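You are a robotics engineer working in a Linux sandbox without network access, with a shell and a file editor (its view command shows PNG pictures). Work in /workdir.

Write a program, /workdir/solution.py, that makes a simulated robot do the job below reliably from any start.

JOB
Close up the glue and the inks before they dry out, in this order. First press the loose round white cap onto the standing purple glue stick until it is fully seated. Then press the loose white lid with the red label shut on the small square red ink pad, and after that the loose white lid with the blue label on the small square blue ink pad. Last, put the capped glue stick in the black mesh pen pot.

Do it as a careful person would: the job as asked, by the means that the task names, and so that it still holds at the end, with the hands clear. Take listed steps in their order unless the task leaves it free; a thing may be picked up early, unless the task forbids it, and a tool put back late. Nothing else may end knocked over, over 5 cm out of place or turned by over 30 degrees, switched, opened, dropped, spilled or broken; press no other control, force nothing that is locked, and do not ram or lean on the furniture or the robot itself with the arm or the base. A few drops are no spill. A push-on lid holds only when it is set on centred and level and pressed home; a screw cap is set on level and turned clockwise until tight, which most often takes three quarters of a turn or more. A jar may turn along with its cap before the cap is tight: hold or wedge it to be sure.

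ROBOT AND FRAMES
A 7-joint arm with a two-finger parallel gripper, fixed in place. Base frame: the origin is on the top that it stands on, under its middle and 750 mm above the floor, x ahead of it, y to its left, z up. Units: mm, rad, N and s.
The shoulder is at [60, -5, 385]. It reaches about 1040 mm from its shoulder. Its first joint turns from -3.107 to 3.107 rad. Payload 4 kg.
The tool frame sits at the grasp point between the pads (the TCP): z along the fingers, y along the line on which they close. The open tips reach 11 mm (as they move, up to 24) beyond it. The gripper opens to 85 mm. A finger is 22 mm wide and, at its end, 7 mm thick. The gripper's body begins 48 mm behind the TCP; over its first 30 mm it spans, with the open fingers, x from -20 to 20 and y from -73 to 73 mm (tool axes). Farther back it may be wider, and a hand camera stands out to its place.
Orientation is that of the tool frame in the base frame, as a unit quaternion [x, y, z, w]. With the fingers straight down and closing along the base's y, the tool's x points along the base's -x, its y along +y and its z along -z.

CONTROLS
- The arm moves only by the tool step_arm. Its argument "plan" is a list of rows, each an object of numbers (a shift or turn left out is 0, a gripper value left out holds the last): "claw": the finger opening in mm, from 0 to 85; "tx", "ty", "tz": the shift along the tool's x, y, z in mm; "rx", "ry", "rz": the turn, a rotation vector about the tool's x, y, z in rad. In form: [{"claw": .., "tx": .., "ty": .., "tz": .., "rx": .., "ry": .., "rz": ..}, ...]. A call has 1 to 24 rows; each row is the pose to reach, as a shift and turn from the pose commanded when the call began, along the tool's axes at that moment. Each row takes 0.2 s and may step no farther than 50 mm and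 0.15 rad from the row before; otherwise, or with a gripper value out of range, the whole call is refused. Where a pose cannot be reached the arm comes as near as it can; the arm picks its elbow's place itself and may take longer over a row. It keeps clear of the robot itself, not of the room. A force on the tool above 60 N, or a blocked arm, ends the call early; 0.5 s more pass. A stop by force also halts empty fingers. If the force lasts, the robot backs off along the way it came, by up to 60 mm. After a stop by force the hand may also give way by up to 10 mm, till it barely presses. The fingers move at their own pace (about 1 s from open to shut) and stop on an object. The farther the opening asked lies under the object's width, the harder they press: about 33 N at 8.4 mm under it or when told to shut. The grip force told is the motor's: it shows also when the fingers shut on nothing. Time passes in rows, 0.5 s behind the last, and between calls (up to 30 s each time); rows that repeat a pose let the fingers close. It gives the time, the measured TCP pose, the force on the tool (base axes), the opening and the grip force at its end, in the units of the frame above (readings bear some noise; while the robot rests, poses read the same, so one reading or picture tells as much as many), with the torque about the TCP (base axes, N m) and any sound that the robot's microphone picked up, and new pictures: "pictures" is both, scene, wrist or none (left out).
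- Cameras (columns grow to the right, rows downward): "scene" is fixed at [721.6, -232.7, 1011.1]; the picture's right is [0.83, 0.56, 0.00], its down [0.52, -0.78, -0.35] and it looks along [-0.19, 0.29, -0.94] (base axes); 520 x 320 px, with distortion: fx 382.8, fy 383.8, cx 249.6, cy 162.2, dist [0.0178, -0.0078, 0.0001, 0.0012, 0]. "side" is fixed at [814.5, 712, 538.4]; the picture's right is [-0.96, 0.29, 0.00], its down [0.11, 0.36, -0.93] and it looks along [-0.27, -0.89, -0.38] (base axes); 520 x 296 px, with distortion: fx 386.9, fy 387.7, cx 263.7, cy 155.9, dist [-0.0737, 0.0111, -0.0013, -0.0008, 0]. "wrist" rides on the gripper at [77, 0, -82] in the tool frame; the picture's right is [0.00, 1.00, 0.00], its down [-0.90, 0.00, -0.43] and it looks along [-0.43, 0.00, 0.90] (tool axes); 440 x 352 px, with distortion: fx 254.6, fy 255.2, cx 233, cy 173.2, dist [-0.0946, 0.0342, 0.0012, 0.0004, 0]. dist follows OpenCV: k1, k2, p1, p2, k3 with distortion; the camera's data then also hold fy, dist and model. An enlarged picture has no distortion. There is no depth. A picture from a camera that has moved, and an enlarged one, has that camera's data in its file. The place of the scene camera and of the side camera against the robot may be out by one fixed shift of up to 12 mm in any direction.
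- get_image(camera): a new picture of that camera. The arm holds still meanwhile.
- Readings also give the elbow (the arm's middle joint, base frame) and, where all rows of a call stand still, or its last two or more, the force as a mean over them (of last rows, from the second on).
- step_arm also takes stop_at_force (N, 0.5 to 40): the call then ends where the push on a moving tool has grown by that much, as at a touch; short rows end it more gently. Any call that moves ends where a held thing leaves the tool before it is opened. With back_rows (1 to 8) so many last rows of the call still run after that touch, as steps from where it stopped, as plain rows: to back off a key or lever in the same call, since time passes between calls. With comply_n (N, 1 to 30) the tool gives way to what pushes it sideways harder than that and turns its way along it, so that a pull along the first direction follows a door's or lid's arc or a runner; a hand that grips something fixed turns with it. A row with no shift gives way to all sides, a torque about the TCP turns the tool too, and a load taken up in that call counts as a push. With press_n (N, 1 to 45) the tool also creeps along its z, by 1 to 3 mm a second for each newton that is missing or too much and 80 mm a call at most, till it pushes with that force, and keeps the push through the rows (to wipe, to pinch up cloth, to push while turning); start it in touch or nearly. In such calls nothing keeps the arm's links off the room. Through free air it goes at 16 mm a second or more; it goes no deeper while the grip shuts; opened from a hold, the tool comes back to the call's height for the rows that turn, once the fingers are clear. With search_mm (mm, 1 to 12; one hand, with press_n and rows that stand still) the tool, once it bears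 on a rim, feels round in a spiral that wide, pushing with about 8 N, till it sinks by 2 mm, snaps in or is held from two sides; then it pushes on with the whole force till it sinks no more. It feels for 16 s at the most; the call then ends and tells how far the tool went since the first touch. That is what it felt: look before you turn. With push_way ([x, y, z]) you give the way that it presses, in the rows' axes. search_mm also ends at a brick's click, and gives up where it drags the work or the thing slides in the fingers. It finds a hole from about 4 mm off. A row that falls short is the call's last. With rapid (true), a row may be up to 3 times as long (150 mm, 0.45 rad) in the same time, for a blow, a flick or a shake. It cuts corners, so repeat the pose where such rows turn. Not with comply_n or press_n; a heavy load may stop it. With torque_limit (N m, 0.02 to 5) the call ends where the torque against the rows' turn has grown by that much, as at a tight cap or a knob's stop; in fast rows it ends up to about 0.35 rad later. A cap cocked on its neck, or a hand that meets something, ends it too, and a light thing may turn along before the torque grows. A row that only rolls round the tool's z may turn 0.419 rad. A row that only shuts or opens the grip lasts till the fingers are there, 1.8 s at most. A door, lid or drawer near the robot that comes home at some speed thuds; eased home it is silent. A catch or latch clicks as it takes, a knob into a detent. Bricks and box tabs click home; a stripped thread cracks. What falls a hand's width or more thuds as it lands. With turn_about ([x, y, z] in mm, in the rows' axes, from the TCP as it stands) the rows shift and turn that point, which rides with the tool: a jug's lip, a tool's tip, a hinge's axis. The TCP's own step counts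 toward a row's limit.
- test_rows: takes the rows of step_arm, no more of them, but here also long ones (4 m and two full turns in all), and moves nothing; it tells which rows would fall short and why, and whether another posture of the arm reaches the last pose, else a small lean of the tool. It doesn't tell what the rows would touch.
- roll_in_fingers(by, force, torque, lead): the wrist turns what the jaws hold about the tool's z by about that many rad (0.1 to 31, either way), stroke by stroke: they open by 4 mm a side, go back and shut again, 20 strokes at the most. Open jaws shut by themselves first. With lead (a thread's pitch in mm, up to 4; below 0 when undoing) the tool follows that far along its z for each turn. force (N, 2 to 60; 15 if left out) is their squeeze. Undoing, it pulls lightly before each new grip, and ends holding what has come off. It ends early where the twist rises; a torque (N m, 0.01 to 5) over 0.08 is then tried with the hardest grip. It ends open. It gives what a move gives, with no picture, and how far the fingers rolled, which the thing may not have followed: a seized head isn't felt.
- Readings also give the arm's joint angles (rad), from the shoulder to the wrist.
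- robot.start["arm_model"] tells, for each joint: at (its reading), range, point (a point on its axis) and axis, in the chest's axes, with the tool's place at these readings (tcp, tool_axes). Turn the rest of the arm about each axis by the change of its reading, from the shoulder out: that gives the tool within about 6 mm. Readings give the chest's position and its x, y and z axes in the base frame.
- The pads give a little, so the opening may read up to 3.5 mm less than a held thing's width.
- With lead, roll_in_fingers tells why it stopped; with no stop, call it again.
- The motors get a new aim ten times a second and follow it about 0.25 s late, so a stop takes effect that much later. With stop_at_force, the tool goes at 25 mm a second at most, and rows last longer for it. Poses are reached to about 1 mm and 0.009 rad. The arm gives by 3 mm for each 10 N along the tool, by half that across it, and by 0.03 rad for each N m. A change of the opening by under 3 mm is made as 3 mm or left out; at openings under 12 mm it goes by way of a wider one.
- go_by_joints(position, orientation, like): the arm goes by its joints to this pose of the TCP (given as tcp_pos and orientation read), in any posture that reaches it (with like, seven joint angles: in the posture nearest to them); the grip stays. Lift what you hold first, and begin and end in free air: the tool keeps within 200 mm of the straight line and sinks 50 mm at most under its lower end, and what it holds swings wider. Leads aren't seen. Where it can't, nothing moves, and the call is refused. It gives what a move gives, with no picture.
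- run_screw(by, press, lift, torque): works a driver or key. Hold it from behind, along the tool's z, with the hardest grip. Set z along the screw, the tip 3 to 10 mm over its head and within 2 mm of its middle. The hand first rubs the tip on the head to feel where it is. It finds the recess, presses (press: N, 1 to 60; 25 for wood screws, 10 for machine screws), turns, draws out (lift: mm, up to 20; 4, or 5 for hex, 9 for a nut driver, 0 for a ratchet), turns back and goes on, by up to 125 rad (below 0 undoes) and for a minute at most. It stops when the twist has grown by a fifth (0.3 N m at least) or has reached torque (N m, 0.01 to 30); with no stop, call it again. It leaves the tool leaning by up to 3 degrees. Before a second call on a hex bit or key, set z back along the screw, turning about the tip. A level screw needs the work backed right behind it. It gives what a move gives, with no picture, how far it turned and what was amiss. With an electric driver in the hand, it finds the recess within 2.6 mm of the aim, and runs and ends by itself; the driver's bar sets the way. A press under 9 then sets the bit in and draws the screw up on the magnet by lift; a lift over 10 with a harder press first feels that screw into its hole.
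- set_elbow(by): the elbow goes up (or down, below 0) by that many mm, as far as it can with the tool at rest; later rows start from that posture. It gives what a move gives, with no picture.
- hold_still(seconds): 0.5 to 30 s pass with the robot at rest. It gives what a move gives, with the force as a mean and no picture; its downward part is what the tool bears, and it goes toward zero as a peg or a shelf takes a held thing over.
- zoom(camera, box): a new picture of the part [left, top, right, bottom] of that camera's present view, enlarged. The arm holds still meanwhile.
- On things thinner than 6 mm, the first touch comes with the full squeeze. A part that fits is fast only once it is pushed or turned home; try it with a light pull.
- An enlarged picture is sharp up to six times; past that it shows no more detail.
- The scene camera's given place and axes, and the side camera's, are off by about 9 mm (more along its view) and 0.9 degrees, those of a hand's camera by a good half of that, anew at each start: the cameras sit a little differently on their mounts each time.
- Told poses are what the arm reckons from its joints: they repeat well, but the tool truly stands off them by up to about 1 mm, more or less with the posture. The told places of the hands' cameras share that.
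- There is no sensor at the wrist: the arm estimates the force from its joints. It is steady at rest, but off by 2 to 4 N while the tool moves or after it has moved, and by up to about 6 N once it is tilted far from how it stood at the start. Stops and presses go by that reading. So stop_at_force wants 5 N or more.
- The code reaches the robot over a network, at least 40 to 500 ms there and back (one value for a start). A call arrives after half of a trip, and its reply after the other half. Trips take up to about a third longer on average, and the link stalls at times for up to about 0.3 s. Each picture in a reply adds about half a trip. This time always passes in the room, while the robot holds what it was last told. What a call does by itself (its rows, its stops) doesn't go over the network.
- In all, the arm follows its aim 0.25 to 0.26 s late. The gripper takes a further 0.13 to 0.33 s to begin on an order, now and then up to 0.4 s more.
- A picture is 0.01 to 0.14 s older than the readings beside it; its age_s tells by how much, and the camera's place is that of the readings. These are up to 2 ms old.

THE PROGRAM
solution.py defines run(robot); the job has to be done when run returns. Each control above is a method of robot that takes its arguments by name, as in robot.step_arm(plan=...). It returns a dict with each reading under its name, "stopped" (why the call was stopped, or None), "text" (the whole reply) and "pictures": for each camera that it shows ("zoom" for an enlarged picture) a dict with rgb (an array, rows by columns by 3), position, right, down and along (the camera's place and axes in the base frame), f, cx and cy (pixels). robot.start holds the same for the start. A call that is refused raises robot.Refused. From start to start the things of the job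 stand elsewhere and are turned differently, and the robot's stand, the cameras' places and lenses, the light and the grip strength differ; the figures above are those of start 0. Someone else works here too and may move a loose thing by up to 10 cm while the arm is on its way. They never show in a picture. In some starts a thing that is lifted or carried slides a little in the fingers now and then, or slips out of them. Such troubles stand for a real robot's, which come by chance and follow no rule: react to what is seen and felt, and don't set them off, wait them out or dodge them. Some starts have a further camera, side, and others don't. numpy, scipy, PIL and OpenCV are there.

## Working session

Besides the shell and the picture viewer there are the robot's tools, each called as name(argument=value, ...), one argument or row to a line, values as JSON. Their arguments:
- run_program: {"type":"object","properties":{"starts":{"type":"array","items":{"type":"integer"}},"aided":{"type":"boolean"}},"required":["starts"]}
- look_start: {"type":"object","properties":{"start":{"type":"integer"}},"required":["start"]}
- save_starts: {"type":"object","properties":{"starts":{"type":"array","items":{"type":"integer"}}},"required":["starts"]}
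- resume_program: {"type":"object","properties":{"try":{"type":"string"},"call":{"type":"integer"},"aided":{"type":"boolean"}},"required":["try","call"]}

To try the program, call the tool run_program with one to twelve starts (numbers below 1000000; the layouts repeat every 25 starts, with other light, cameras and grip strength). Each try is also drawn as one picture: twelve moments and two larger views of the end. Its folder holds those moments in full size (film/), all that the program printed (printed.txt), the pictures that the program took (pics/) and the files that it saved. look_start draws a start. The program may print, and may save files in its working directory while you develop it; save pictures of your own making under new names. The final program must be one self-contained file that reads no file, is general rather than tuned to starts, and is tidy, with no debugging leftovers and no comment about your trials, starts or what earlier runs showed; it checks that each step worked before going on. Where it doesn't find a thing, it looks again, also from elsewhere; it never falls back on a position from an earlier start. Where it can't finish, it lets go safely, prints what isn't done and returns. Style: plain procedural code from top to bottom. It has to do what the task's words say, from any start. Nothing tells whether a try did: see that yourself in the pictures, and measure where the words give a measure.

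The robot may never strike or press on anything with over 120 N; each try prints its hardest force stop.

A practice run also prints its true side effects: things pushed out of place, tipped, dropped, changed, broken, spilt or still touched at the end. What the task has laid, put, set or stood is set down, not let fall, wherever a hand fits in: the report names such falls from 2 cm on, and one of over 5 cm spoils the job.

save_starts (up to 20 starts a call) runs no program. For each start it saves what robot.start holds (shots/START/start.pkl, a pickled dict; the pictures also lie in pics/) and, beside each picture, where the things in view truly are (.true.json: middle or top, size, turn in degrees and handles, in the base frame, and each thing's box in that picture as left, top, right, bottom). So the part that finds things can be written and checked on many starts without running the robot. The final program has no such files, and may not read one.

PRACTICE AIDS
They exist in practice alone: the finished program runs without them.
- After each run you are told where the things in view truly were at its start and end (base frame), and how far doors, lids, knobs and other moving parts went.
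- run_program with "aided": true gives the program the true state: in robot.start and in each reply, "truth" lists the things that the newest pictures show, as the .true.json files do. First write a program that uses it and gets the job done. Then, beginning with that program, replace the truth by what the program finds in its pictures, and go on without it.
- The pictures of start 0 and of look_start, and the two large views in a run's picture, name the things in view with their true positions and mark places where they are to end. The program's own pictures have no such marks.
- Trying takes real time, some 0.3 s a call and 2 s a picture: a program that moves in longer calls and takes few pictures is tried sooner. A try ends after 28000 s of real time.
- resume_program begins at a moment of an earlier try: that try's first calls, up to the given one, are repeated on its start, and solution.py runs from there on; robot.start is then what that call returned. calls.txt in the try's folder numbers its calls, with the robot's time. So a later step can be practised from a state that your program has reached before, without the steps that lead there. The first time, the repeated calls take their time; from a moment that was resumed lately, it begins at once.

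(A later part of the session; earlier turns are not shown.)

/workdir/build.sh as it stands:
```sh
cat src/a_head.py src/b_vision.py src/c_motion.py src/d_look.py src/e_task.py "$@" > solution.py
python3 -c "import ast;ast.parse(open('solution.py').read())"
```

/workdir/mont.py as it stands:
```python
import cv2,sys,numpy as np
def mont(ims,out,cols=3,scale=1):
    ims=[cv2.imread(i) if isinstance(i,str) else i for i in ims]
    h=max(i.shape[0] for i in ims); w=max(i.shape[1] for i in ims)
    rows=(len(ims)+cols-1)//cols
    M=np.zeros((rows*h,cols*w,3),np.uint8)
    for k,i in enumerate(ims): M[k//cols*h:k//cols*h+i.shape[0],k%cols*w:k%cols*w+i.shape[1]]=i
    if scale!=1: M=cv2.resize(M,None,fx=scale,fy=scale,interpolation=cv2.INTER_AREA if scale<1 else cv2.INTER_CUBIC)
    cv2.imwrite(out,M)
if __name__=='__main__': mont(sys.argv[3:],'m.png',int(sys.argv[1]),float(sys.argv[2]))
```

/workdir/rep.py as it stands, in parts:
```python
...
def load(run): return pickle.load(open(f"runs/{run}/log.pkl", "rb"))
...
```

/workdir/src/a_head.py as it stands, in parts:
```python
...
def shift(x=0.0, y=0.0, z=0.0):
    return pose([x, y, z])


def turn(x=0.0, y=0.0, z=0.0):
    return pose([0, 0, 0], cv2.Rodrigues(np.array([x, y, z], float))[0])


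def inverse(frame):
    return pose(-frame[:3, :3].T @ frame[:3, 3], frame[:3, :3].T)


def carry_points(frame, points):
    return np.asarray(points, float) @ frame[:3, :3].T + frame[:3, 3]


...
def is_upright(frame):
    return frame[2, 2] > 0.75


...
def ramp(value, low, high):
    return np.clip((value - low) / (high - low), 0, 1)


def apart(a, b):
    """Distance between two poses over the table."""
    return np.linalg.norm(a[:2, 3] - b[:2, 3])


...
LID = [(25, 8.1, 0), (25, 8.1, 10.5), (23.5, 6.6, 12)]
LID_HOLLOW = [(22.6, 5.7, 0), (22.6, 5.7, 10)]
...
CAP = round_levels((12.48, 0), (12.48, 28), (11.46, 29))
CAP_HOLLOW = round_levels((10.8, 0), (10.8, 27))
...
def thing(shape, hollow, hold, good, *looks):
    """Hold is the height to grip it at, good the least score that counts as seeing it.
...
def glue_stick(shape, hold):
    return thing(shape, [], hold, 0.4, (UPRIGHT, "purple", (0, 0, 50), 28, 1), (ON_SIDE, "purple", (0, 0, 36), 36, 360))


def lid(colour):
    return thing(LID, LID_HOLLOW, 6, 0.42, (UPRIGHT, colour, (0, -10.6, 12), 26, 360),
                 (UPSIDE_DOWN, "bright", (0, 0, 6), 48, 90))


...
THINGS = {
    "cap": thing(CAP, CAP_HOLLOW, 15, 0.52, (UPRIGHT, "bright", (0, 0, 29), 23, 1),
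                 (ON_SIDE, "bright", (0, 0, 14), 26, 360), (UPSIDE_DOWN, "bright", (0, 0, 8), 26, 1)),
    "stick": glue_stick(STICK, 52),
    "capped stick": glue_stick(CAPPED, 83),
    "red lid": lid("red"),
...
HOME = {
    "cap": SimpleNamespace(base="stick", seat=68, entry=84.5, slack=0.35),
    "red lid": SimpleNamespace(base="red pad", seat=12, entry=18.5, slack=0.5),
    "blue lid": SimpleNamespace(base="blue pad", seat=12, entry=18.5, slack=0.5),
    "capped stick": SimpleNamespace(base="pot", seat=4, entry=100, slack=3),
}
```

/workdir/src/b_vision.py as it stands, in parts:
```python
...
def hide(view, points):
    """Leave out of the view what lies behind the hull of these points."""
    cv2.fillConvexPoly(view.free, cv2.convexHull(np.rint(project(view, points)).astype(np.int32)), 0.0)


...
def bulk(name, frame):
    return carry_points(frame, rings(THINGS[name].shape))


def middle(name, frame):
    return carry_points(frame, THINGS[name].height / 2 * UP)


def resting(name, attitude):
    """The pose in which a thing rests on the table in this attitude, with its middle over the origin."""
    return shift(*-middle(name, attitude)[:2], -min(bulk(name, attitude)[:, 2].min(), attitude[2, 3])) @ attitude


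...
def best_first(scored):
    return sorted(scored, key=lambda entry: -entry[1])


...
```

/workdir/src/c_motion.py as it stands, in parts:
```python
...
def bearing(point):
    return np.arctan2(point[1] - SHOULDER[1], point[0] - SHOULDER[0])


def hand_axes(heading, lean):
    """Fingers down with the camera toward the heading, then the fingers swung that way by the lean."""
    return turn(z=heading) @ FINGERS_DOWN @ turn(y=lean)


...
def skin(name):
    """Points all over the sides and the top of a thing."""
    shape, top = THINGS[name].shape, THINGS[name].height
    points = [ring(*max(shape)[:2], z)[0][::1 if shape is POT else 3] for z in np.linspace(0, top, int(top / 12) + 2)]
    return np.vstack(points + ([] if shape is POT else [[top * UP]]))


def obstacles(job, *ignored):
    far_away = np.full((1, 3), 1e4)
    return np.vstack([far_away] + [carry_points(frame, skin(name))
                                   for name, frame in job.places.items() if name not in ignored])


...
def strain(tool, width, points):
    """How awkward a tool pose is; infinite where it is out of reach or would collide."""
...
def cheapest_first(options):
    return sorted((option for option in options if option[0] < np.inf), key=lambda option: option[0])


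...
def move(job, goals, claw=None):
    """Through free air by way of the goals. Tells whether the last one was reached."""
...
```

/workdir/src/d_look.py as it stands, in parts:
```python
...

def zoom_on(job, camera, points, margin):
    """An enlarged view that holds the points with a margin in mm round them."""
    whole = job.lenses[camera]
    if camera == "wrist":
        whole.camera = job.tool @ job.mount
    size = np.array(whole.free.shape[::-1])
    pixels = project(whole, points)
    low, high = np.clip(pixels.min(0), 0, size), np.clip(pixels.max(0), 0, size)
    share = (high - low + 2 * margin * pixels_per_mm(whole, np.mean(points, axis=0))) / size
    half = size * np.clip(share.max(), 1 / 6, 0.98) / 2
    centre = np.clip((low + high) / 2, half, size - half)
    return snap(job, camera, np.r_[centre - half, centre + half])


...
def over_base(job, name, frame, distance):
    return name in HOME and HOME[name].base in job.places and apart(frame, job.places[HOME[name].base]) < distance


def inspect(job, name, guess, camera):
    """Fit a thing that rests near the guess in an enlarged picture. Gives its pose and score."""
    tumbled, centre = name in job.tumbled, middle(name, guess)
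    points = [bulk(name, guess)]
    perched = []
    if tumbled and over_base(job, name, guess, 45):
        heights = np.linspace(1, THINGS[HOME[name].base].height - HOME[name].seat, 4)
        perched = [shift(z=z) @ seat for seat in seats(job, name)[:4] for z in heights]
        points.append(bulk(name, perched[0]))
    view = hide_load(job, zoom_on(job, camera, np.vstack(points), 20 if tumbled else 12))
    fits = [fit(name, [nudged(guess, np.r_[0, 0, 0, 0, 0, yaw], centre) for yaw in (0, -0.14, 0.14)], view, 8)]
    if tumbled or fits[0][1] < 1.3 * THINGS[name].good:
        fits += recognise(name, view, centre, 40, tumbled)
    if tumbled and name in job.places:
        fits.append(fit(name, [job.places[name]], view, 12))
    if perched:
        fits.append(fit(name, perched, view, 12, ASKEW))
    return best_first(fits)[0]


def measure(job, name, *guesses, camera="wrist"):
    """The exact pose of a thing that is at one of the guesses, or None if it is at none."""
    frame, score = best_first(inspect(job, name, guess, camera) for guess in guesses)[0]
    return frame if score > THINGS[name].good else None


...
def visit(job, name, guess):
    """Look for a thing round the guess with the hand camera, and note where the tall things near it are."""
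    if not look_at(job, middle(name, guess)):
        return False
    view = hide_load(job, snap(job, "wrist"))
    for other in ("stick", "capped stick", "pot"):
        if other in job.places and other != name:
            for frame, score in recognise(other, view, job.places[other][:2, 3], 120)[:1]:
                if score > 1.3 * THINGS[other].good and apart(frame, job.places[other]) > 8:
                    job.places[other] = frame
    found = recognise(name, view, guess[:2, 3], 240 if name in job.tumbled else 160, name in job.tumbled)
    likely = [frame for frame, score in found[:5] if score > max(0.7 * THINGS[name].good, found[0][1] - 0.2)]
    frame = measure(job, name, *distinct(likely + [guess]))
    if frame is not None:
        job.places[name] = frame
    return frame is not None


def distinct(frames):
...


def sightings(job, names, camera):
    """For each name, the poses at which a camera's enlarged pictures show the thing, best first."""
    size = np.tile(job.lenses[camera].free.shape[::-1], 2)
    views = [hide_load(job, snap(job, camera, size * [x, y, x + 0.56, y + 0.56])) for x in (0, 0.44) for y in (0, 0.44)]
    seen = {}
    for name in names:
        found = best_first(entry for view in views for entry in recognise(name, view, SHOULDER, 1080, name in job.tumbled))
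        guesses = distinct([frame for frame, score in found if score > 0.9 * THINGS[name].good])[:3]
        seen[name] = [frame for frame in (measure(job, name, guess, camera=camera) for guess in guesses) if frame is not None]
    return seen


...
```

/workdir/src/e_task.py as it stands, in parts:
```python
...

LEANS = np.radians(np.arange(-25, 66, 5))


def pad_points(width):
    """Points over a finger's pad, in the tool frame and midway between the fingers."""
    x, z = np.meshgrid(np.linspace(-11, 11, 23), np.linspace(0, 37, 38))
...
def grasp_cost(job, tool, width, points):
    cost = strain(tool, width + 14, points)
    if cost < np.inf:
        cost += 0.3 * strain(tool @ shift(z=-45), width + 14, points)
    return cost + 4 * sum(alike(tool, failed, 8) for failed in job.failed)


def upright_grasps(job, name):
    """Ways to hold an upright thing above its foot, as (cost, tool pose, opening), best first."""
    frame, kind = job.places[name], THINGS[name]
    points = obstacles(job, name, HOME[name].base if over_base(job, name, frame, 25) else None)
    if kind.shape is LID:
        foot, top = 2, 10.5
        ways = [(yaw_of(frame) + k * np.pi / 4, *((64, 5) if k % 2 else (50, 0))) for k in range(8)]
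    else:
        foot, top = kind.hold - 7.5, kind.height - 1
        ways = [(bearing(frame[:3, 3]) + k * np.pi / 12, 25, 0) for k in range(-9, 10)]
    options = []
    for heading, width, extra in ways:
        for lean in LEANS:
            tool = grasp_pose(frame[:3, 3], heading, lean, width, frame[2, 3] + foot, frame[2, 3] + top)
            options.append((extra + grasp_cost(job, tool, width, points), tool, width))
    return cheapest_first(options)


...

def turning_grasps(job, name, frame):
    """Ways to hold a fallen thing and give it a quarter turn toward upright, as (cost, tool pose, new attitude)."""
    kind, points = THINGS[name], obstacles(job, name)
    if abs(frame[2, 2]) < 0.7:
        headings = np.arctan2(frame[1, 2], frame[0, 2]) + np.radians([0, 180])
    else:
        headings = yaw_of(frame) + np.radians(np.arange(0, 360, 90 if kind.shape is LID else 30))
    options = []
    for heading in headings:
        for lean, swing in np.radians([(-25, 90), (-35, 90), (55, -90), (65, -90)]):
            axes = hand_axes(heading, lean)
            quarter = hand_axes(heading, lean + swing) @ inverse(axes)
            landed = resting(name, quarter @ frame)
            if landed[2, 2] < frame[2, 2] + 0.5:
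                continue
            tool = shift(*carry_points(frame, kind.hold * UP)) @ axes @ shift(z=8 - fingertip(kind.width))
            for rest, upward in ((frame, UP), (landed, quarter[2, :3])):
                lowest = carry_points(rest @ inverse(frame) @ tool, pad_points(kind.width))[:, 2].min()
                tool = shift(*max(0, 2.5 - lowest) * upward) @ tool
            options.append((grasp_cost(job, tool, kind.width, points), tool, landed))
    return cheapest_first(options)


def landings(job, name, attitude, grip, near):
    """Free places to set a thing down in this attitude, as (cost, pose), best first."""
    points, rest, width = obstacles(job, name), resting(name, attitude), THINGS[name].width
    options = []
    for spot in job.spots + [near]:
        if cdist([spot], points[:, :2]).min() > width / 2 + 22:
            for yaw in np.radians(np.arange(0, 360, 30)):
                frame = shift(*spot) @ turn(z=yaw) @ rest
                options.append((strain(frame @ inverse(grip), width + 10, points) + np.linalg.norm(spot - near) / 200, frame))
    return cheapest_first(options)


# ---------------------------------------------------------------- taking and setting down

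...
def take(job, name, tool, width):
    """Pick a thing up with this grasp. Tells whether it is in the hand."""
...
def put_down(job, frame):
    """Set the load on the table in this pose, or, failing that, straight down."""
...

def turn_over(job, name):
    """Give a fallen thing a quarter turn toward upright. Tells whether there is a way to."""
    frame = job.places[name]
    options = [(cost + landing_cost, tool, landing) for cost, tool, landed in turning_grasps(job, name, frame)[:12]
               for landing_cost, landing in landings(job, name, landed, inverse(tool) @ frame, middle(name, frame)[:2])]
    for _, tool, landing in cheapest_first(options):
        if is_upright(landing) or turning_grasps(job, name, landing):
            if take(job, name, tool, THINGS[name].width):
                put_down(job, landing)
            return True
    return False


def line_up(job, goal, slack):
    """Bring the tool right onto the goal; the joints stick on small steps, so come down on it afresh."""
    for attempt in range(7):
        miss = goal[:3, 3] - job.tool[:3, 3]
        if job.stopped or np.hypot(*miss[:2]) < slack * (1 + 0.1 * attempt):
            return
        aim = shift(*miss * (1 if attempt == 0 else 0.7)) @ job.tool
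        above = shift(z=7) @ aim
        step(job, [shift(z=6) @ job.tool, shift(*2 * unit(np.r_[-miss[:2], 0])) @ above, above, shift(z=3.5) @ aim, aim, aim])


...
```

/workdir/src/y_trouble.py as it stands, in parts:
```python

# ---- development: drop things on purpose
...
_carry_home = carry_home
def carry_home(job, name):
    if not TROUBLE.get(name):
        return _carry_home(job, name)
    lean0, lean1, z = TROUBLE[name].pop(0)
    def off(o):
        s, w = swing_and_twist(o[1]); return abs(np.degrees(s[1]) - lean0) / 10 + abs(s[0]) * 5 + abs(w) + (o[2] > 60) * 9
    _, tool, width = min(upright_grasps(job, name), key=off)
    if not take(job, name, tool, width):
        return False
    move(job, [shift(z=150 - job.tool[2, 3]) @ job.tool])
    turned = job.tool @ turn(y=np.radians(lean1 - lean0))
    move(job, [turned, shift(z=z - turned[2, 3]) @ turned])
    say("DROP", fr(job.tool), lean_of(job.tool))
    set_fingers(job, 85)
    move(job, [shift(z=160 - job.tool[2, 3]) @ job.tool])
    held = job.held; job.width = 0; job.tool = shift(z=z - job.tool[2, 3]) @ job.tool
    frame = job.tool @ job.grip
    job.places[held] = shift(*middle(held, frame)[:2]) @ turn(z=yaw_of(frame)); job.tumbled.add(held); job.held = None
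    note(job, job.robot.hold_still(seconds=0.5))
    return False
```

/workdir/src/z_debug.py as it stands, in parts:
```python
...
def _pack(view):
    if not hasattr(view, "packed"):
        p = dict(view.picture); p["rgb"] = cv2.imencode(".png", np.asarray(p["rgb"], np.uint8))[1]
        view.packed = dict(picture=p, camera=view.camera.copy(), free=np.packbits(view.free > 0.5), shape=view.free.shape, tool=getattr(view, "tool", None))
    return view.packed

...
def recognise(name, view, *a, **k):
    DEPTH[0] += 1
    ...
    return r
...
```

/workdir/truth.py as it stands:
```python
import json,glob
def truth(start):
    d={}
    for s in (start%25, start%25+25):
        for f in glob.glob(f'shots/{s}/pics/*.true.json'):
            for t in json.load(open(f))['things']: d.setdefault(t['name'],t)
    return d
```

run_program(
  starts=[6,28],
)

```text
start 6: the program ran to its end; ended at 89 s after 91 calls; force stops 0; side effects: none; picture: runs/020_start6/film.png
truly, at the start (base frame, mm): purple glue stick middle [473.0, 93.0, 44.0], turned 167.0 degrees; red ink pad middle [508.0, 188.0, 10.0], turned 115.0 degrees; blue ink pad middle [501.0, -85.0, 10.0], turned -135.0 degrees; pen pot middle [269.0, 178.0, 49.0], turned -87.0 degrees; blue ink pad lid middle [610.0, 10.0, 6.0], turned 0.0 degrees; purple glue stick cap middle [390.0, 100.0, 15.0], turned 0.0 degrees; red ink pad lid middle [620.0, 150.0, 6.0], turned 0.0 degrees; small acrylic block middle [470.0, 286.0, 12.0], turned 5.0 degrees; stamp scrubbing pad middle [760.0, 220.0, 7.0], turned 0.0 degrees
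truly, at the end (base frame, mm): purple glue stick middle [478.0, 80.0, 44.0], turned 167.0 degrees; red ink pad middle [508.0, 188.0, 10.0], turned 115.0 degrees; blue ink pad middle [501.0, -85.0, 10.0], turned -135.0 degrees; pen pot middle [269.0, 178.0, 49.0], turned -87.0 degrees; purple glue stick cap middle [551.0, 139.0, 13.0], turned -75.0 degrees; blue ink pad lid middle [610.0, 10.0, 6.0], turned 0.0 degrees; red ink pad lid middle [620.0, 150.0, 6.0], turned 0.0 degrees; small acrylic block middle [470.0, 286.0, 12.0], turned 5.0 degrees; white card scrap middle [339.0, 283.0, 0.0], its own corners [[285.0, 241.0, 0.0], [393.0, 241.0, 0.0], [394.0, 325.0, 0.0], [286.0, 325.0, 0.0]], 100% lying open; dog stamp middle [451.0, 372.0, 19.0], turned 0.0 degrees; large acrylic block middle [453.0, 373.0, 9.0], turned -180.0 degrees; black ink pad middle [553.0, 380.0, 11.0], turned -19.0 degrees; black ink pad lid middle [553.0, 380.0, 6.0], turned -19.0 degrees; stamp scrubbing pad middle [760.0, 220.0, 7.0], turned 0.0 degrees; bone stamp middle [723.0, 390.0, 6.0], turned 0.0 degrees; stamp case lid middle [765.0, 369.0, 16.0], turned to -0.0 degrees (shut 0.0, open 178.0)
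truly, parts that move: stamp case lid turns from 0 (shut) to 178 (open) degrees: -0 at the start, -0 to -0 on the way, -0 at the end; mister pump head slides from 0 (shut) to 5 (open) mm: -0 at the start, -0 to -0 on the way, -0 at the end
Not done: cap the glue stick; shut the red ink pad; shut the blue ink pad; put the glue stick in the pot.

start 28: the program ran to its end; ended at 175 s after 145 calls; force stops 0; side effects: none; picture: runs/020_start28/film.png
truly, at the start (base frame, mm): purple glue stick middle [787.0, 84.0, 44.0], turned -33.0 degrees; red ink pad middle [437.0, 40.0, 10.0], turned -168.0 degrees; blue ink pad middle [563.0, 108.0, 10.0], turned 103.0 degrees; pen pot middle [798.0, -384.0, 49.0], turned 129.0 degrees; blue ink pad lid middle [340.0, -10.0, 6.0], turned 180.0 degrees
truly, at the end (base frame, mm): purple glue stick middle [787.0, 84.0, 44.0], turned -33.0 degrees; red ink pad middle [437.0, 40.0, 10.0], turned -168.0 degrees; blue ink pad middle [563.0, 108.0, 10.0], turned 103.0 degrees; pen pot middle [798.0, -384.0, 49.0], turned 129.0 degrees; purple glue stick cap middle [466.0, -130.0, 13.0], turned 55.0 degrees; red ink pad lid middle [330.0, -150.0, 6.0], turned 180.0 degrees; blue ink pad lid middle [340.0, -10.0, 6.0], turned 180.0 degrees; small acrylic block middle [480.0, -286.0, 12.0], turned -175.0 degrees; white card scrap middle [610.0, -283.0, 0.0], its own corners [[665.0, -242.0, 0.0], [557.0, -241.0, 0.0], [556.0, -325.0, 0.0], [664.0, -326.0, 0.0]], 100% lying open; dog stamp middle [498.0, -372.0, 19.0], turned 180.0 degrees; large acrylic block middle [497.0, -373.0, 9.0], turned 0.0 degrees; black ink pad middle [396.0, -380.0, 11.0], turned 161.0 degrees; black ink pad lid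 middle [396.0, -380.0, 6.0], turned 161.0 degrees; stamp scrubbing pad middle [190.0, -220.0, 7.0], turned 180.0 degrees; bone stamp middle [227.0, -390.0, 6.0], turned 180.0 degrees; stamp case lid middle [185.0, -369.0, 16.0], turned to -0.0 degrees (shut 0.0, open 178.0)
truly, parts that move: stamp case lid turns from 0 (shut) to 178 (open) degrees: -0 at the start, -0 to -0 on the way, -0 at the end
The cap has slipped out of the fingers.
Not done: cap the glue stick; shut the red ink pad; shut the blue ink pad; put the glue stick in the pot.
```

```bash
cd /workdir && for s in 6 28; do echo == $s; sed -n '/^close cap/,$p' runs/020_start$s/out.txt | cut -c1-170 | sed -n '/DROP/,$p' | head -75; done
```

```text
== 6
  DROP [390.6  98.2 150.3] up-0.93 yaw16 swing[-0. 21.] twist0
  visit stick
    #92 rec stick | 0.65 [473.1  92.1  -0. ] up1.00 yaw-0 | 0.15 [599.7  13.4  -0. ] up1.00 yaw0
    #93 fit stick W 0.76 c0.92 [473.2  91.7   0.2] up1.00 yaw8
   -> visit True
  visit cap
    #96 rec cap | 0.59 [146.8 115.5  12.5] up-0.00 yaw162 | 0.55 [452.4  88.7  12.5] up0.00 yaw49
    #97 fit cap W 0.35 c0.97 [156.5 115.4  12.5] up0.00 yaw171
    #98 rec cap
    #99 fit cap W 0.00 c0.00 [397.   99.6   0. ] up1.00 yaw-1
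    #100 fit cap W 0.32 c0.92 [453.4  91.   12.6] up-0.00 yaw41
    #101 rec cap | 0.55 [465.4  81.6  -0.3] up1.00 yaw-0 | 0.32 [471.5  69.9  12.4] up-0.00 yaw-140
    #102 fit cap W 0.00 c0.00 [397.   99.6   0. ] up1.00 yaw-1
    #103 fit cap W 0.30 c0.83 [473.   91.8  68.2] up1.00 yaw8
    #104 fit cap W 0.39 c0.87 [191.2 152.2  29.1] up-1.00 yaw-8
    #105 rec cap | 0.35 [186.7 113.8  12.5] up0.00 yaw170 | 0.17 [212.1 137.1  29.1] up-1.00 yaw-0
    #106 fit cap W 0.00 c0.00 [397.   99.6   0. ] up1.00 yaw-1
    #107 fit cap W 0.09 c0.46 [392.8  92.4   0. ] up1.00 yaw-1
    #108 rec cap
    #109 fit cap W 0.08 c0.44 [406.3 101.4  -0. ] up1.00 yaw-1
   -> visit True
  take cap [465.4  81.6  31.1] up-1.00 yaw11 swing[0. 0.] twist0 w25
    step {} [467.3  82.8  80. ] F [0.4 0.2 8.1] heard: thud 
   -> take False 41.7
  visit cap
    #112 rec cap | 0.95 [564.4 141.9  12.5] up-0.00 yaw-74 | 0.78 [585.1  21.2  12.5] up0.00 yaw88
    #113 fit cap W 0.76 c1.00 [564.8 141.3  13.1] up0.00 yaw-75
    #114 rec cap | 0.44 [536.7 132.8  12.4] up-0.00 yaw108 | 0.37 [553.6 135.6   0.1] up1.00 yaw0
    #115 fit cap W 0.00 c0.00 [465.4  81.6  -0.3] up1.00 yaw-0
    #116 fit cap W 0.48 c1.00 [585.1  19.6  12.2] up0.00 yaw89
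    #117 rec cap | 0.58 [614.2  19.4  12.2] up-0.00 yaw-90 | 0.27 [596.6  25.8  29.2] up-1.00 yaw0
    #118 fit cap W 0.00 c0.00 [465.4  81.6  -0.3] up1.00 yaw-0
    #119 fit cap W 0.14 c0.07 [474.2  77.3  -0.3] up1.00 yaw-8
    #120 rec cap | 0.50 [452.3  72.6   0. ] up1.00 yaw-0 | 0.31 [448.2  73.   12.5] up0.00 yaw-50
    #121 fit cap W 0.14 c0.06 [474.2  77.3  -0.3] up1.00 yaw0
    #122 fit cap W 0.25 c0.79 [477.4  78.8  67.3] up1.00 yaw-0
   -> visit True
  turn_over cap
   -> turn_over False
 -> close False
set_aside 
== 28
  DROP [558.4 -99.8  44.5] up-0.34 yaw-10 swing[-0. 70.] twist-0
  visit stick
    #77 rec stick | 0.48 [788.   84.3  -0.2] up1.00 yaw-0
    #78 fit stick W 0.57 c0.74 [786.9  84.3   0.2] up1.00 yaw-8
   -> visit True
  visit cap
    #81 rec cap | 0.73 [529.2 -94.2  29. ] up-1.00 yaw-0 | 0.60 [340.4 -20.6  12.5] up-0.00 yaw89
    #82 fit cap W 0.91 c1.00 [529.6 -95.   29.3] up-1.00 yaw8
    #83 rec cap | 0.20 [542.6 -98.7   0. ] up1.00 yaw-0 | 0.17 [533.4 -78.1  12.5] up-0.00 yaw-10
    #84 fit cap W 0.05 c0.40 [ 566.1 -103.2   -0. ] up1.00 yaw-1
    #85 fit cap W 0.31 c1.00 [337.2 -20.8  12.4] up0.00 yaw90
    #86 rec cap | 0.32 [335.4  -7.3  12.4] up0.00 yaw-81 | 0.27 [337.1 -20.4  12.3] up-0.00 yaw90
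    #87 fit cap W 0.00 c0.00 [ 573.8 -103.5    0. ] up1.00 yaw-1
    #88 fit cap W 0.28 c1.00 [ 315.4 -159.7   12.8] up0.00 yaw89
    #89 rec cap | 0.26 [ 329.7 -170.2   12.6] up0.00 yaw120 | 0.25 [ 349.5 -131.    12.6] up-0.00 yaw19
    #90 fit cap W 0.00 c0.00 [ 573.8 -103.5    0. ] up1.00 yaw-1
    #91 fit cap W 0.04 c0.40 [ 565.1 -108.2    0. ] up1.00 yaw-9
    #92 rec cap
    #93 fit cap W 0.03 c0.40 [ 565.3 -108.2    0. ] up1.00 yaw-1
   -> visit True
  turn_over cap
    take cap [539.6 -99.   27.3] up-0.82 yaw-22 swing[  6. -34.] twist10 w24.96
      #94 fit cap W 0.87 c1.00 [529.7 -95.2  29.4] up-1.00 yaw0
      #95 rec cap | 0.87 [529.7 -95.2  29.4] up-1.00 yaw-0 | 0.28 [516.6 -86.8  12.2] up-0.00 yaw61
      #96 fit cap W 0.87 c1.00 [529.7 -95.2  29.4] up-1.00 yaw8
      step {'stop_at_force': 7} [539.6 -99.6  27.9] F [ 0.6 -0.5 -0.7]  
     -> take True 25.2
    put_down [515.2 -97.   12.5] up0.00 yaw98 swing[13. 54.] twist-24
      #97 fit cap W 0.76 c0.86 [515.8 -96.6  28.7] up0.01 yaw99
      grip True [-0.01  0.05  0.08] [-0.1  0.5  0.2] 25.2
      step {'stop_at_force': 7} [517.1 -95.3  25.5] F [-1.   2.1  0.9]  stopped in row 3: the force on the tool changed by as much as was asked; the commanded pose now li
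      let_go 
   -> turn_over True
  visit cap
    #100 rec cap | 0.85 [514.6 -97.2  12.4] up0.00 yaw97 | 0.58 [ 358.2 -159.4   12.4] up-0.00 yaw-84
    #101 fit cap W 0.93 c1.00 [514.6 -97.8  12.9] up0.00 yaw98
    #102 rec cap | 0.93 [514.6 -97.8  12.9] up0.00 yaw98 | 0.18 [532.8 -95.8  28.9] up-1.00 yaw-0
    #103 fit cap W 0.94 c1.00 [515.1 -97.9  14.3] up0.00 yaw98
   -> visit True
  turn_over cap
    take cap [539.  -94.4  27.4] up-0.82 yaw8 swing[-12. -33.] twist-19 w24.96
      #104 fit cap W 0.83 c1.00 [514.8 -98.1  13.1] up0.00 yaw98
      #105 rec cap | 0.85 [514.3 -98.1  12.9] up-0.00 yaw98 | 0.84 [514.3 -98.1  13. ] up-0.00 yaw98
      #106 fit cap W 0.83 c1.00 [514.8 -98.1  13.1] up0.00 yaw98
      step {'stop_at_force': 7} [537.2 -95.6  25.7] F [ 0.6  0.4 -0.8]  
     -> take True 25.2
    put_down [529.5 -95.8   0. ] up1.00 yaw158 swing[54.  8.] twist-81
      step {} [ 527.5 -105.8   61.2] F [0.4 0.9 0.2]  stopped in row 17: the held thing left the tool; the commanded pose is now the measured one
   -> turn_over True
  visit cap
    #109 rec cap | 0.85 [ 455.6 -121.4   12.5] up0.00 yaw54 | 0.62 [ 320.8 -159.9   12.6] up0.00 yaw88
    #110 fit cap W 0.69 c1.00 [ 454.4 -121.9   12.5] up-0.00 yaw55
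    #111 rec cap | 0.82 [ 477.7 -138.    12.8] up-0.00 yaw-125 | 0.19 [ 469.1 -125.9    0.1] up1.00 yaw0
    #112 fit cap W 0.03 c0.40 [518. -99.   0.] up1.00 yaw152
    #113 fit cap W 0.04 c0.40 [530.9 -92.7   0. ] up1.00 yaw160
    #114 rec cap
    #115 fit cap W 0.04 c0.40 [530.9 -92.6  -0. ] up1.00 yaw152
   -> visit True
  turn_over cap
    take cap [ 453.6 -121.2   20.9] up-0.42 yaw-35 swing[-20.  62.] twist18 w24.96
      go_by_joints [0.286, 0.675, 0.342, 2.532, -0.328, -0.625, -0.201] [467.8 -98.8 164. ] up-0.77 yaw-24 [420.1 -97.9 134.7] up-0.42 yaw-35
        REFUSED it found no way there; nothing moved
       -> go_by_joints False
     -> take False 39.1
   -> turn_over True
  visit cap
    #118 rec cap | 0.86 [ 478.1 -138.1   12.5] up-0.00 yaw-127 | 0.76 [ 337.6 -145.1   12.5] up0.00 yaw1
    #119 fit cap W 0.85 c1.00 [ 477.7 -138.    12.9] up0.00 yaw-125
    #120 rec cap | 0.50 [ 477.  -138.8   12.6] up-0.00 yaw-128 | 0.22 [ 464.9 -129.6    0. ] up1.00 yaw-0
    #121 fit cap W 0.85 c1.00 [ 477.7 -138.    13. ] up-0.00 yaw-125
    #122 fit cap W 0.35 c1.00 [ 337.8 -145.1   12.6] up0.00 yaw-0
    #123 rec cap | 0.36 [ 348.6 -144.8   12.5] up0.00 yaw-0 | 0.34 [ 323.4 -172.8   12.4] up-0.00 yaw179
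    #124 fit cap W 0.00 c0.00 [ 477.7 -138.    12.8] up-0.00 yaw-125
   -> visit True
  turn_over cap
```

```bash
cd /workdir && cat > ev2.py <<'EOF'
from rep import *
import glob, collections, re
from truth import truth
T = collections.defaultdict(list); F = collections.defaultdict(list)
for d in sorted(glob.glob(sys.argv[1])):
    run = d[5:]
    try: L = load(run)
    except Exception: continue
    first = {}
    for e in L:
        if e["kind"] == "fit" and e["view"]["tool"] is not None and e["name"] not in first and e["result"][1] > 0.45: first[e["name"]] = e["result"][0]
    for k, e in enumerate(L):
        if e["view"]["tool"] is not None or e["name"] not in first or k > 72: continue
        rs = [e["result"]] if e["kind"] == "fit" else e["result"]
        for f, s in rs:
            (T if apart(f, first[e["name"]]) < 48 else F)[e["name"], e["kind"]].append((s, f"{run}:{k}"))
            if e["kind"] == "rec": break
for key in sorted(T):
    t = sorted(T[key]); f = sorted(F[key])[::-1]
    print(key, len(t), "true low", [f"{s:.2f}" for s, _ in t[:5]], "med %.2f" % t[len(t)//2][0], "false high", [f"{s:.2f} {n}" for s, n in f[:2]])
EOF
python3 ev2.py "runs/0[12][0458]_*"
```

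```text
('blue lid', 'fit') 13 true low ['0.48', '0.48', '0.62', '0.70', '0.70'] med 0.75 false high ['0.21 018_start3:20']
('blue lid', 'rec') 18 true low ['0.50', '0.51', '0.57', '0.58', '0.60'] med 0.74 false high ['0.29 015_start5:19', '0.29 018_start3:15']
('blue pad', 'fit') 12 true low ['0.53', '0.56', '0.56', '0.60', '0.62'] med 0.67 false high []
('blue pad', 'rec') 21 true low ['0.46', '0.48', '0.51', '0.52', '0.54'] med 0.67 false high ['0.37 015_start11:11', '0.28 015_start5:11']
('cap', 'fit') 13 true low ['0.73', '0.74', '0.75', '0.77', '0.77'] med 0.79 false high ['0.82 018_start3:41', '0.81 018_start13:41']
('cap', 'rec') 27 true low ['0.85', '0.85', '0.86', '0.86', '0.88'] med 0.90 false high ['0.77 018_start3:36', '0.74 015_start14:34']
('pot', 'fit') 13 true low ['0.42', '0.46', '0.47', '0.53', '0.54'] med 0.56 false high []
('pot', 'rec') 24 true low ['0.38', '0.42', '0.45', '0.46', '0.49'] med 0.67 false high ['0.34 015_start14:2', '0.32 020_start28:0']
('red lid', 'fit') 13 true low ['0.51', '0.57', '0.60', '0.69', '0.72'] med 0.77 false high ['0.34 015_start11:32', '0.34 018_start14:32']
('red lid', 'rec') 15 true low ['0.47', '0.52', '0.54', '0.55', '0.55'] med 0.70 false high ['0.54 015_start11:29', '0.53 020_start28:25']
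('red pad', 'fit') 13 true low ['0.51', '0.53', '0.55', '0.56', '0.64'] med 0.69 false high ['0.28 018_start14:25', '0.26 015_start11:25']
('red pad', 'rec') 22 true low ['0.48', '0.51', '0.53', '0.56', '0.57'] med 0.66 false high ['0.44 015_start14:22', '0.43 018_start14:22']
('stick', 'fit') 13 true low ['0.54', '0.54', '0.57', '0.58', '0.66'] med 0.66 false high []
('stick', 'rec') 18 true low ['0.30', '0.42', '0.51', '0.56', '0.56'] med 0.64 false high ['0.33 018_start8:6', '0.32 018_start3:6']
```

```bash
cd /workdir && python3 - <<'EOF'
p='src/a_head.py'; s=open(p).read()
s=s.replace('thing(CAP, CAP_HOLLOW, 15, 0.52,','thing(CAP, CAP_HOLLOW, 15, 0.62,')
s=s.replace('thing(LID, LID_HOLLOW, 6, 0.42,','thing(LID, LID_HOLLOW, 6, 0.54,')
s=s.replace('thing(shape, [], hold, 0.4,','thing(shape, [], hold, 0.44,')
open(p,'w').write(s)

p='src/d_look.py'; s=open(p).read()
s=s.replace('''def zoom_on(job''','''def hide_others(job, view, name):
    """Leave out of a hand camera's view the things whose places are known, but for one."""
    view = SimpleNamespace(**{**vars(view), "free": view.free.copy()})
    for other, frame in job.places.items():
        if hasattr(view, "tool") and other != name and other not in job.tumbled:
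            hide(view, bulk(other, frame))
    return view


def zoom_on(job''')
s=s.replace("fits += recognise(name, view, centre, 40, tumbled)","fits += recognise(name, hide_others(job, view, name), centre, 40, tumbled)")
s=s.replace("fits[0][1] < 1.3 * THINGS[name].good:","fits[0][1] < 1.2 * THINGS[name].good:")
s=s.replace("found = recognise(name, view, guess[:2, 3], 240 if name in job.tumbled else 160, name in job.tumbled)",
            "tumbled = name in job.tumbled\n    found = recognise(name, hide_others(job, view, name), guess[:2, 3], 260 if tumbled else 160, tumbled)")
s=s.replace("score > max(0.7 * THINGS[name].good, found[0][1] - 0.2)","score > max(0.6 * THINGS[name].good, found[0][1] - 0.2)")
s=s.replace("if score > 1.3 * THINGS[other].good and apart","if score > 1.1 * THINGS[other].good and apart")
s=s.replace('''def measure(job, name, *guesses, camera="wrist"):
    """The exact pose of a thing that is at one of the guesses, or None if it is at none."""
    frame, score = best_first(inspect(job, name, guess, camera) for guess in guesses)[0]''','''def measure(job, name, *guesses):
    """The exact pose of a thing that is at one of the guesses, or None if it is at none."""
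    frame, score = best_first(inspect(job, name, guess, "wrist") for guess in guesses)[0]''')
old=s[s.index("        guesses = distinct([frame for frame, score in found if score > 0.9"):s.index("    return seen")]
new='''        least = 0.75 * THINGS[name].good
        guesses = distinct([frame for frame, score in found if score > least])[:4]
        seen[name] = [frame for frame, score in best_first(inspect(job, name, guess, camera) for guess in guesses) if score > least]
'''
s=s.replace(old,new)
open(p,'w').write(s)

p='src/e_task.py'; s=open(p).read()
s=s.replace('''LEANS = np.radians(np.arange(-25, 66, 5))
''','''LEANS = np.radians(np.arange(-25, 66, 5))
# The hand's lean as it takes a fallen thing, and by how much that changes before it sets it down.
QUARTER_TURNS = np.radians([(-25, 90), (-35, 90), (-45, 90), (45, -90), (55, -90), (65, -90)])
PLAIN_LIFTS = np.radians([(0, 0), (20, 0), (40, 0)])
''')
s=s.replace('''        cost += 0.3 * strain(tool @ shift(z=-45), width + 14, points)
''','''        back = tool @ shift(z=-45)
        cost += 0.3 * strain(back, width + 14, points) + 0.1 * strain(shift(z=max(0, 150 - back[2, 3])) @ back, width, points)
''')
s=s.replace("points = obstacles(job, name, HOME[name].base if over_base(job, name, frame, 25) else None)",
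            "points = obstacles(job, name, HOME[name].base if over_base(job, name, frame, 15) and frame[2, 3] > 8 else None)")
s=s.replace('''def turning_grasps(job, name, frame):
    """Ways to hold a fallen thing and give it a quarter turn toward upright, as (cost, tool pose, new attitude)."""''','''def fallen_grasps(job, name, frame, ways):
    """Ways to hold a fallen thing and lift it or turn it toward upright, as (cost, tool pose, new attitude)."""''')
s=s.replace("for lean, swing in np.radians([(-25, 90), (-35, 90), (55, -90), (65, -90)]):","for lean, swing in ways:")
s=s.replace("if landed[2, 2] < frame[2, 2] + 0.5:","if swing and landed[2, 2] < frame[2, 2] + 0.5:")
old=s[s.index("def landings("):s.index("# ---------------------------------------------------------------- taking")]
new='''def free_spots(job, name):
    """Places on the table where things have stood, or between those, with room for this one."""
    points = obstacles(job, name)
    known = job.spots + [middle(other, frame)[:2] for other, frame in job.places.items() if other != "pot"]
    spots = [(a + b) / 2 for k, a in enumerate(known) for b in known[k:]]
    return [spot for spot in spots if cdist([spot], points[:, :2]).min() > THINGS[name].width / 2 + 25]


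def landings(job, name, attitude, grip, near):
    """Poses in which to set a thing down in this attitude, as (cost, pose), best first."""
    points, rest = obstacles(job, name), resting(name, attitude)
    options = []
    for spot in free_spots(job, name):
        for yaw in np.radians(np.arange(0, 360, 30)):
            frame = shift(*spot) @ turn(z=yaw) @ rest
            if cdist(carry_points(frame, skin(name))[:, :2], points[:, :2]).min() > 15:
                cost = grasp_cost(job, frame @ inverse(grip), THINGS[name].width, points)
                options.append((cost + np.linalg.norm(spot - near) / 200, frame))
    return cheapest_first(options)


'''
s=s.replace(old,new)
old=s[s.index("def turn_over("):s.index("def line_up(")]
new='''def turn_over(job, name):
    """Give a fallen thing a quarter turn toward upright, or lay it where it can be turned. Tells whether there is a way."""
    frame = job.places[name]
    for ways in (QUARTER_TURNS, PLAIN_LIFTS):
        options = [(cost + landing_cost, tool, landing) for cost, tool, landed in fallen_grasps(job, name, frame, ways)[:6]
                   for landing_cost, landing in landings(job, name, landed, inverse(tool) @ frame, middle(name, frame)[:2])]
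        options = [(cost + (0 if is_upright(landing) else next_cost), tool, landing)
                   for cost, tool, landing in cheapest_first(options)[:150]
                   for next_cost, *_ in fallen_grasps(job, name, landing, QUARTER_TURNS)[:1] or [(np.inf,)]]
        for _, tool, landing in cheapest_first(options)[:1]:
            if take(job, name, tool, THINGS[name].width):
                put_down(job, landing)
            return True
    return False


'''
s=s.replace(old,new)
open(p,'w').write(s)

p='src/y_trouble.py'; s=open(p).read()
s=s.replace('''    turned = job.tool @ turn(y=np.radians(lean1 - lean0))
    move(job, [turned, shift(z=z - turned[2, 3]) @ turned])
''','''    pts = obstacles(job)
    opts = [(strain(t, 85, pts) + strain(shift(z=150 - z) @ t, 85, pts) + 3 * ramp(cdist([sp], pts[:, :2]).min(), 90, 40), t) for sp in free_spots(job, name) for h in (-0.6, 0, 0.6)
            for t in [shift(*sp, z) @ hand_axes(bearing(sp) + h, np.radians(lean1))]]
    turned = cheapest_first(opts)[0][1]
    move(job, [shift(z=150 - z) @ turned, turned])
''')
open(p,'w').write(s)

p='src/z_debug.py'; s=open(p).read()
s=s.replace('''    if not hasattr(view, "packed"):
        p =''','''    if not hasattr(view, "packed") or view.packed_free is not view.free:
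        view.packed_free = view.free
        p =''')
open(p,'w').write(s)
EOF
sh build.sh src/z_debug.py src/y_trouble.py
```

```text
(no output)
```

run_program(
  starts=[6,29],
)

```text
start 6: the program ran to its end; ended at 157 s after 142 calls; force stops 0; side effects: none; picture: runs/021_start6/film.png
truly, at the start (base frame, mm): purple glue stick middle [473.0, 93.0, 44.0], turned 167.0 degrees; red ink pad middle [508.0, 188.0, 10.0], turned 115.0 degrees; blue ink pad middle [501.0, -85.0, 10.0], turned -135.0 degrees; pen pot middle [269.0, 178.0, 49.0], turned -87.0 degrees; blue ink pad lid middle [610.0, 10.0, 6.0], turned 0.0 degrees; purple glue stick cap middle [390.0, 100.0, 15.0], turned 0.0 degrees; red ink pad lid middle [620.0, 150.0, 6.0], turned 0.0 degrees; small acrylic block middle [470.0, 286.0, 12.0], turned 5.0 degrees; stamp scrubbing pad middle [760.0, 220.0, 7.0], turned 0.0 degrees
truly, at the end (base frame, mm): purple glue stick middle [473.0, 93.0, 44.0], turned 167.0 degrees; red ink pad middle [508.0, 188.0, 10.0], turned 115.0 degrees; blue ink pad middle [501.0, -85.0, 10.0], turned -135.0 degrees; pen pot middle [269.0, 178.0, 49.0], turned -87.0 degrees; purple glue stick cap middle [410.0, -23.0, 13.0], turned 96.0 degrees; blue ink pad lid middle [610.0, 10.0, 6.0], turned 0.0 degrees; red ink pad lid middle [620.0, 150.0, 6.0], turned 0.0 degrees; small acrylic block middle [470.0, 286.0, 12.0], turned 5.0 degrees; white card scrap middle [339.0, 283.0, 0.0], its own corners [[285.0, 241.0, 0.0], [393.0, 241.0, 0.0], [394.0, 325.0, 0.0], [286.0, 325.0, 0.0]], 100% lying open; dog stamp middle [451.0, 372.0, 19.0], turned 0.0 degrees; large acrylic block middle [453.0, 373.0, 9.0], turned -180.0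 degrees; stamp scrubbing pad middle [760.0, 220.0, 7.0], turned 0.0 degrees; black ink pad middle [553.0, 380.0, 11.0], turned -19.0 degrees; black ink pad lid middle [553.0, 380.0, 6.0], turned -19.0 degrees
truly, parts that move: stamp case lid turns from 0 (shut) to 178 (open) degrees: -0 at the start, -0 to -0 on the way, -0 at the end; mister pump head slides from 0 (shut) to 5 (open) mm: -0 at the start, -0 to -0 on the way, -0 at the end
Not done: cap the glue stick; shut the red ink pad; shut the blue ink pad; put the glue stick in the pot.

start 29: the program ran to its end; ended at 467 s after 409 calls; force stops 0; side effects: none; picture: runs/021_start29/film.png
truly, at the start (base frame, mm): purple glue stick middle [658.0, 334.0, 44.0], turned 66.0 degrees; red ink pad middle [345.0, 410.0, 10.0], turned 119.0 degrees; blue ink pad middle [222.0, 437.0, 10.0], turned -93.0 degrees; pen pot middle [662.0, 607.0, 49.0], turned -92.0 degrees; blue ink pad lid middle [177.0, 233.0, 6.0], turned -135.0 degrees
truly, at the end (base frame, mm): purple glue stick middle [658.0, 334.0, 44.0], turned 66.0 degrees; red ink pad middle [345.0, 410.0, 10.0], turned 119.0 degrees; blue ink pad middle [222.0, 437.0, 10.0], turned -93.0 degrees; pen pot middle [662.0, 607.0, 49.0], turned -92.0 degrees; blue ink pad lid middle [177.0, 233.0, 6.0], turned -135.0 degrees
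truly, parts that move: stamping platform lid turns from 0 (shut) to 180 (open) degrees: -0.3 at the start, -0.3 to -0.3 on the way, -0.3 at the end; stamp case lid turns from 0 (shut) to 178 (open) degrees: -0 at the start, -0 to -0 on the way, -0 at the end; heart punch lever turns from 0 (shut) to 15 (open) degrees: -0 at the start, -0 to -0 on the way, -0 at the end; gift box roof turns from 0 (shut) to 200 (open) degrees: -0 at the start, -0 to -0 on the way, -0 at the end; bone punch lever turns from 0 (shut) to 15 (open) degrees: -0 at the start, -0 to -0 on the way, -0 at the end; mister pump head slides from 0 (shut) to 5 (open) mm: -0 at the start, -0 to -0 on the way, -0 at the end; desk lamp switch slides from 0 (shut) to 2 (open) mm: -0 at the start, -0 to -0 on the way, -0 at the end
The cap has slipped out of the fingers.
Not done: shut the red ink pad; shut the blue ink pad; put the glue stick in the pot.
```

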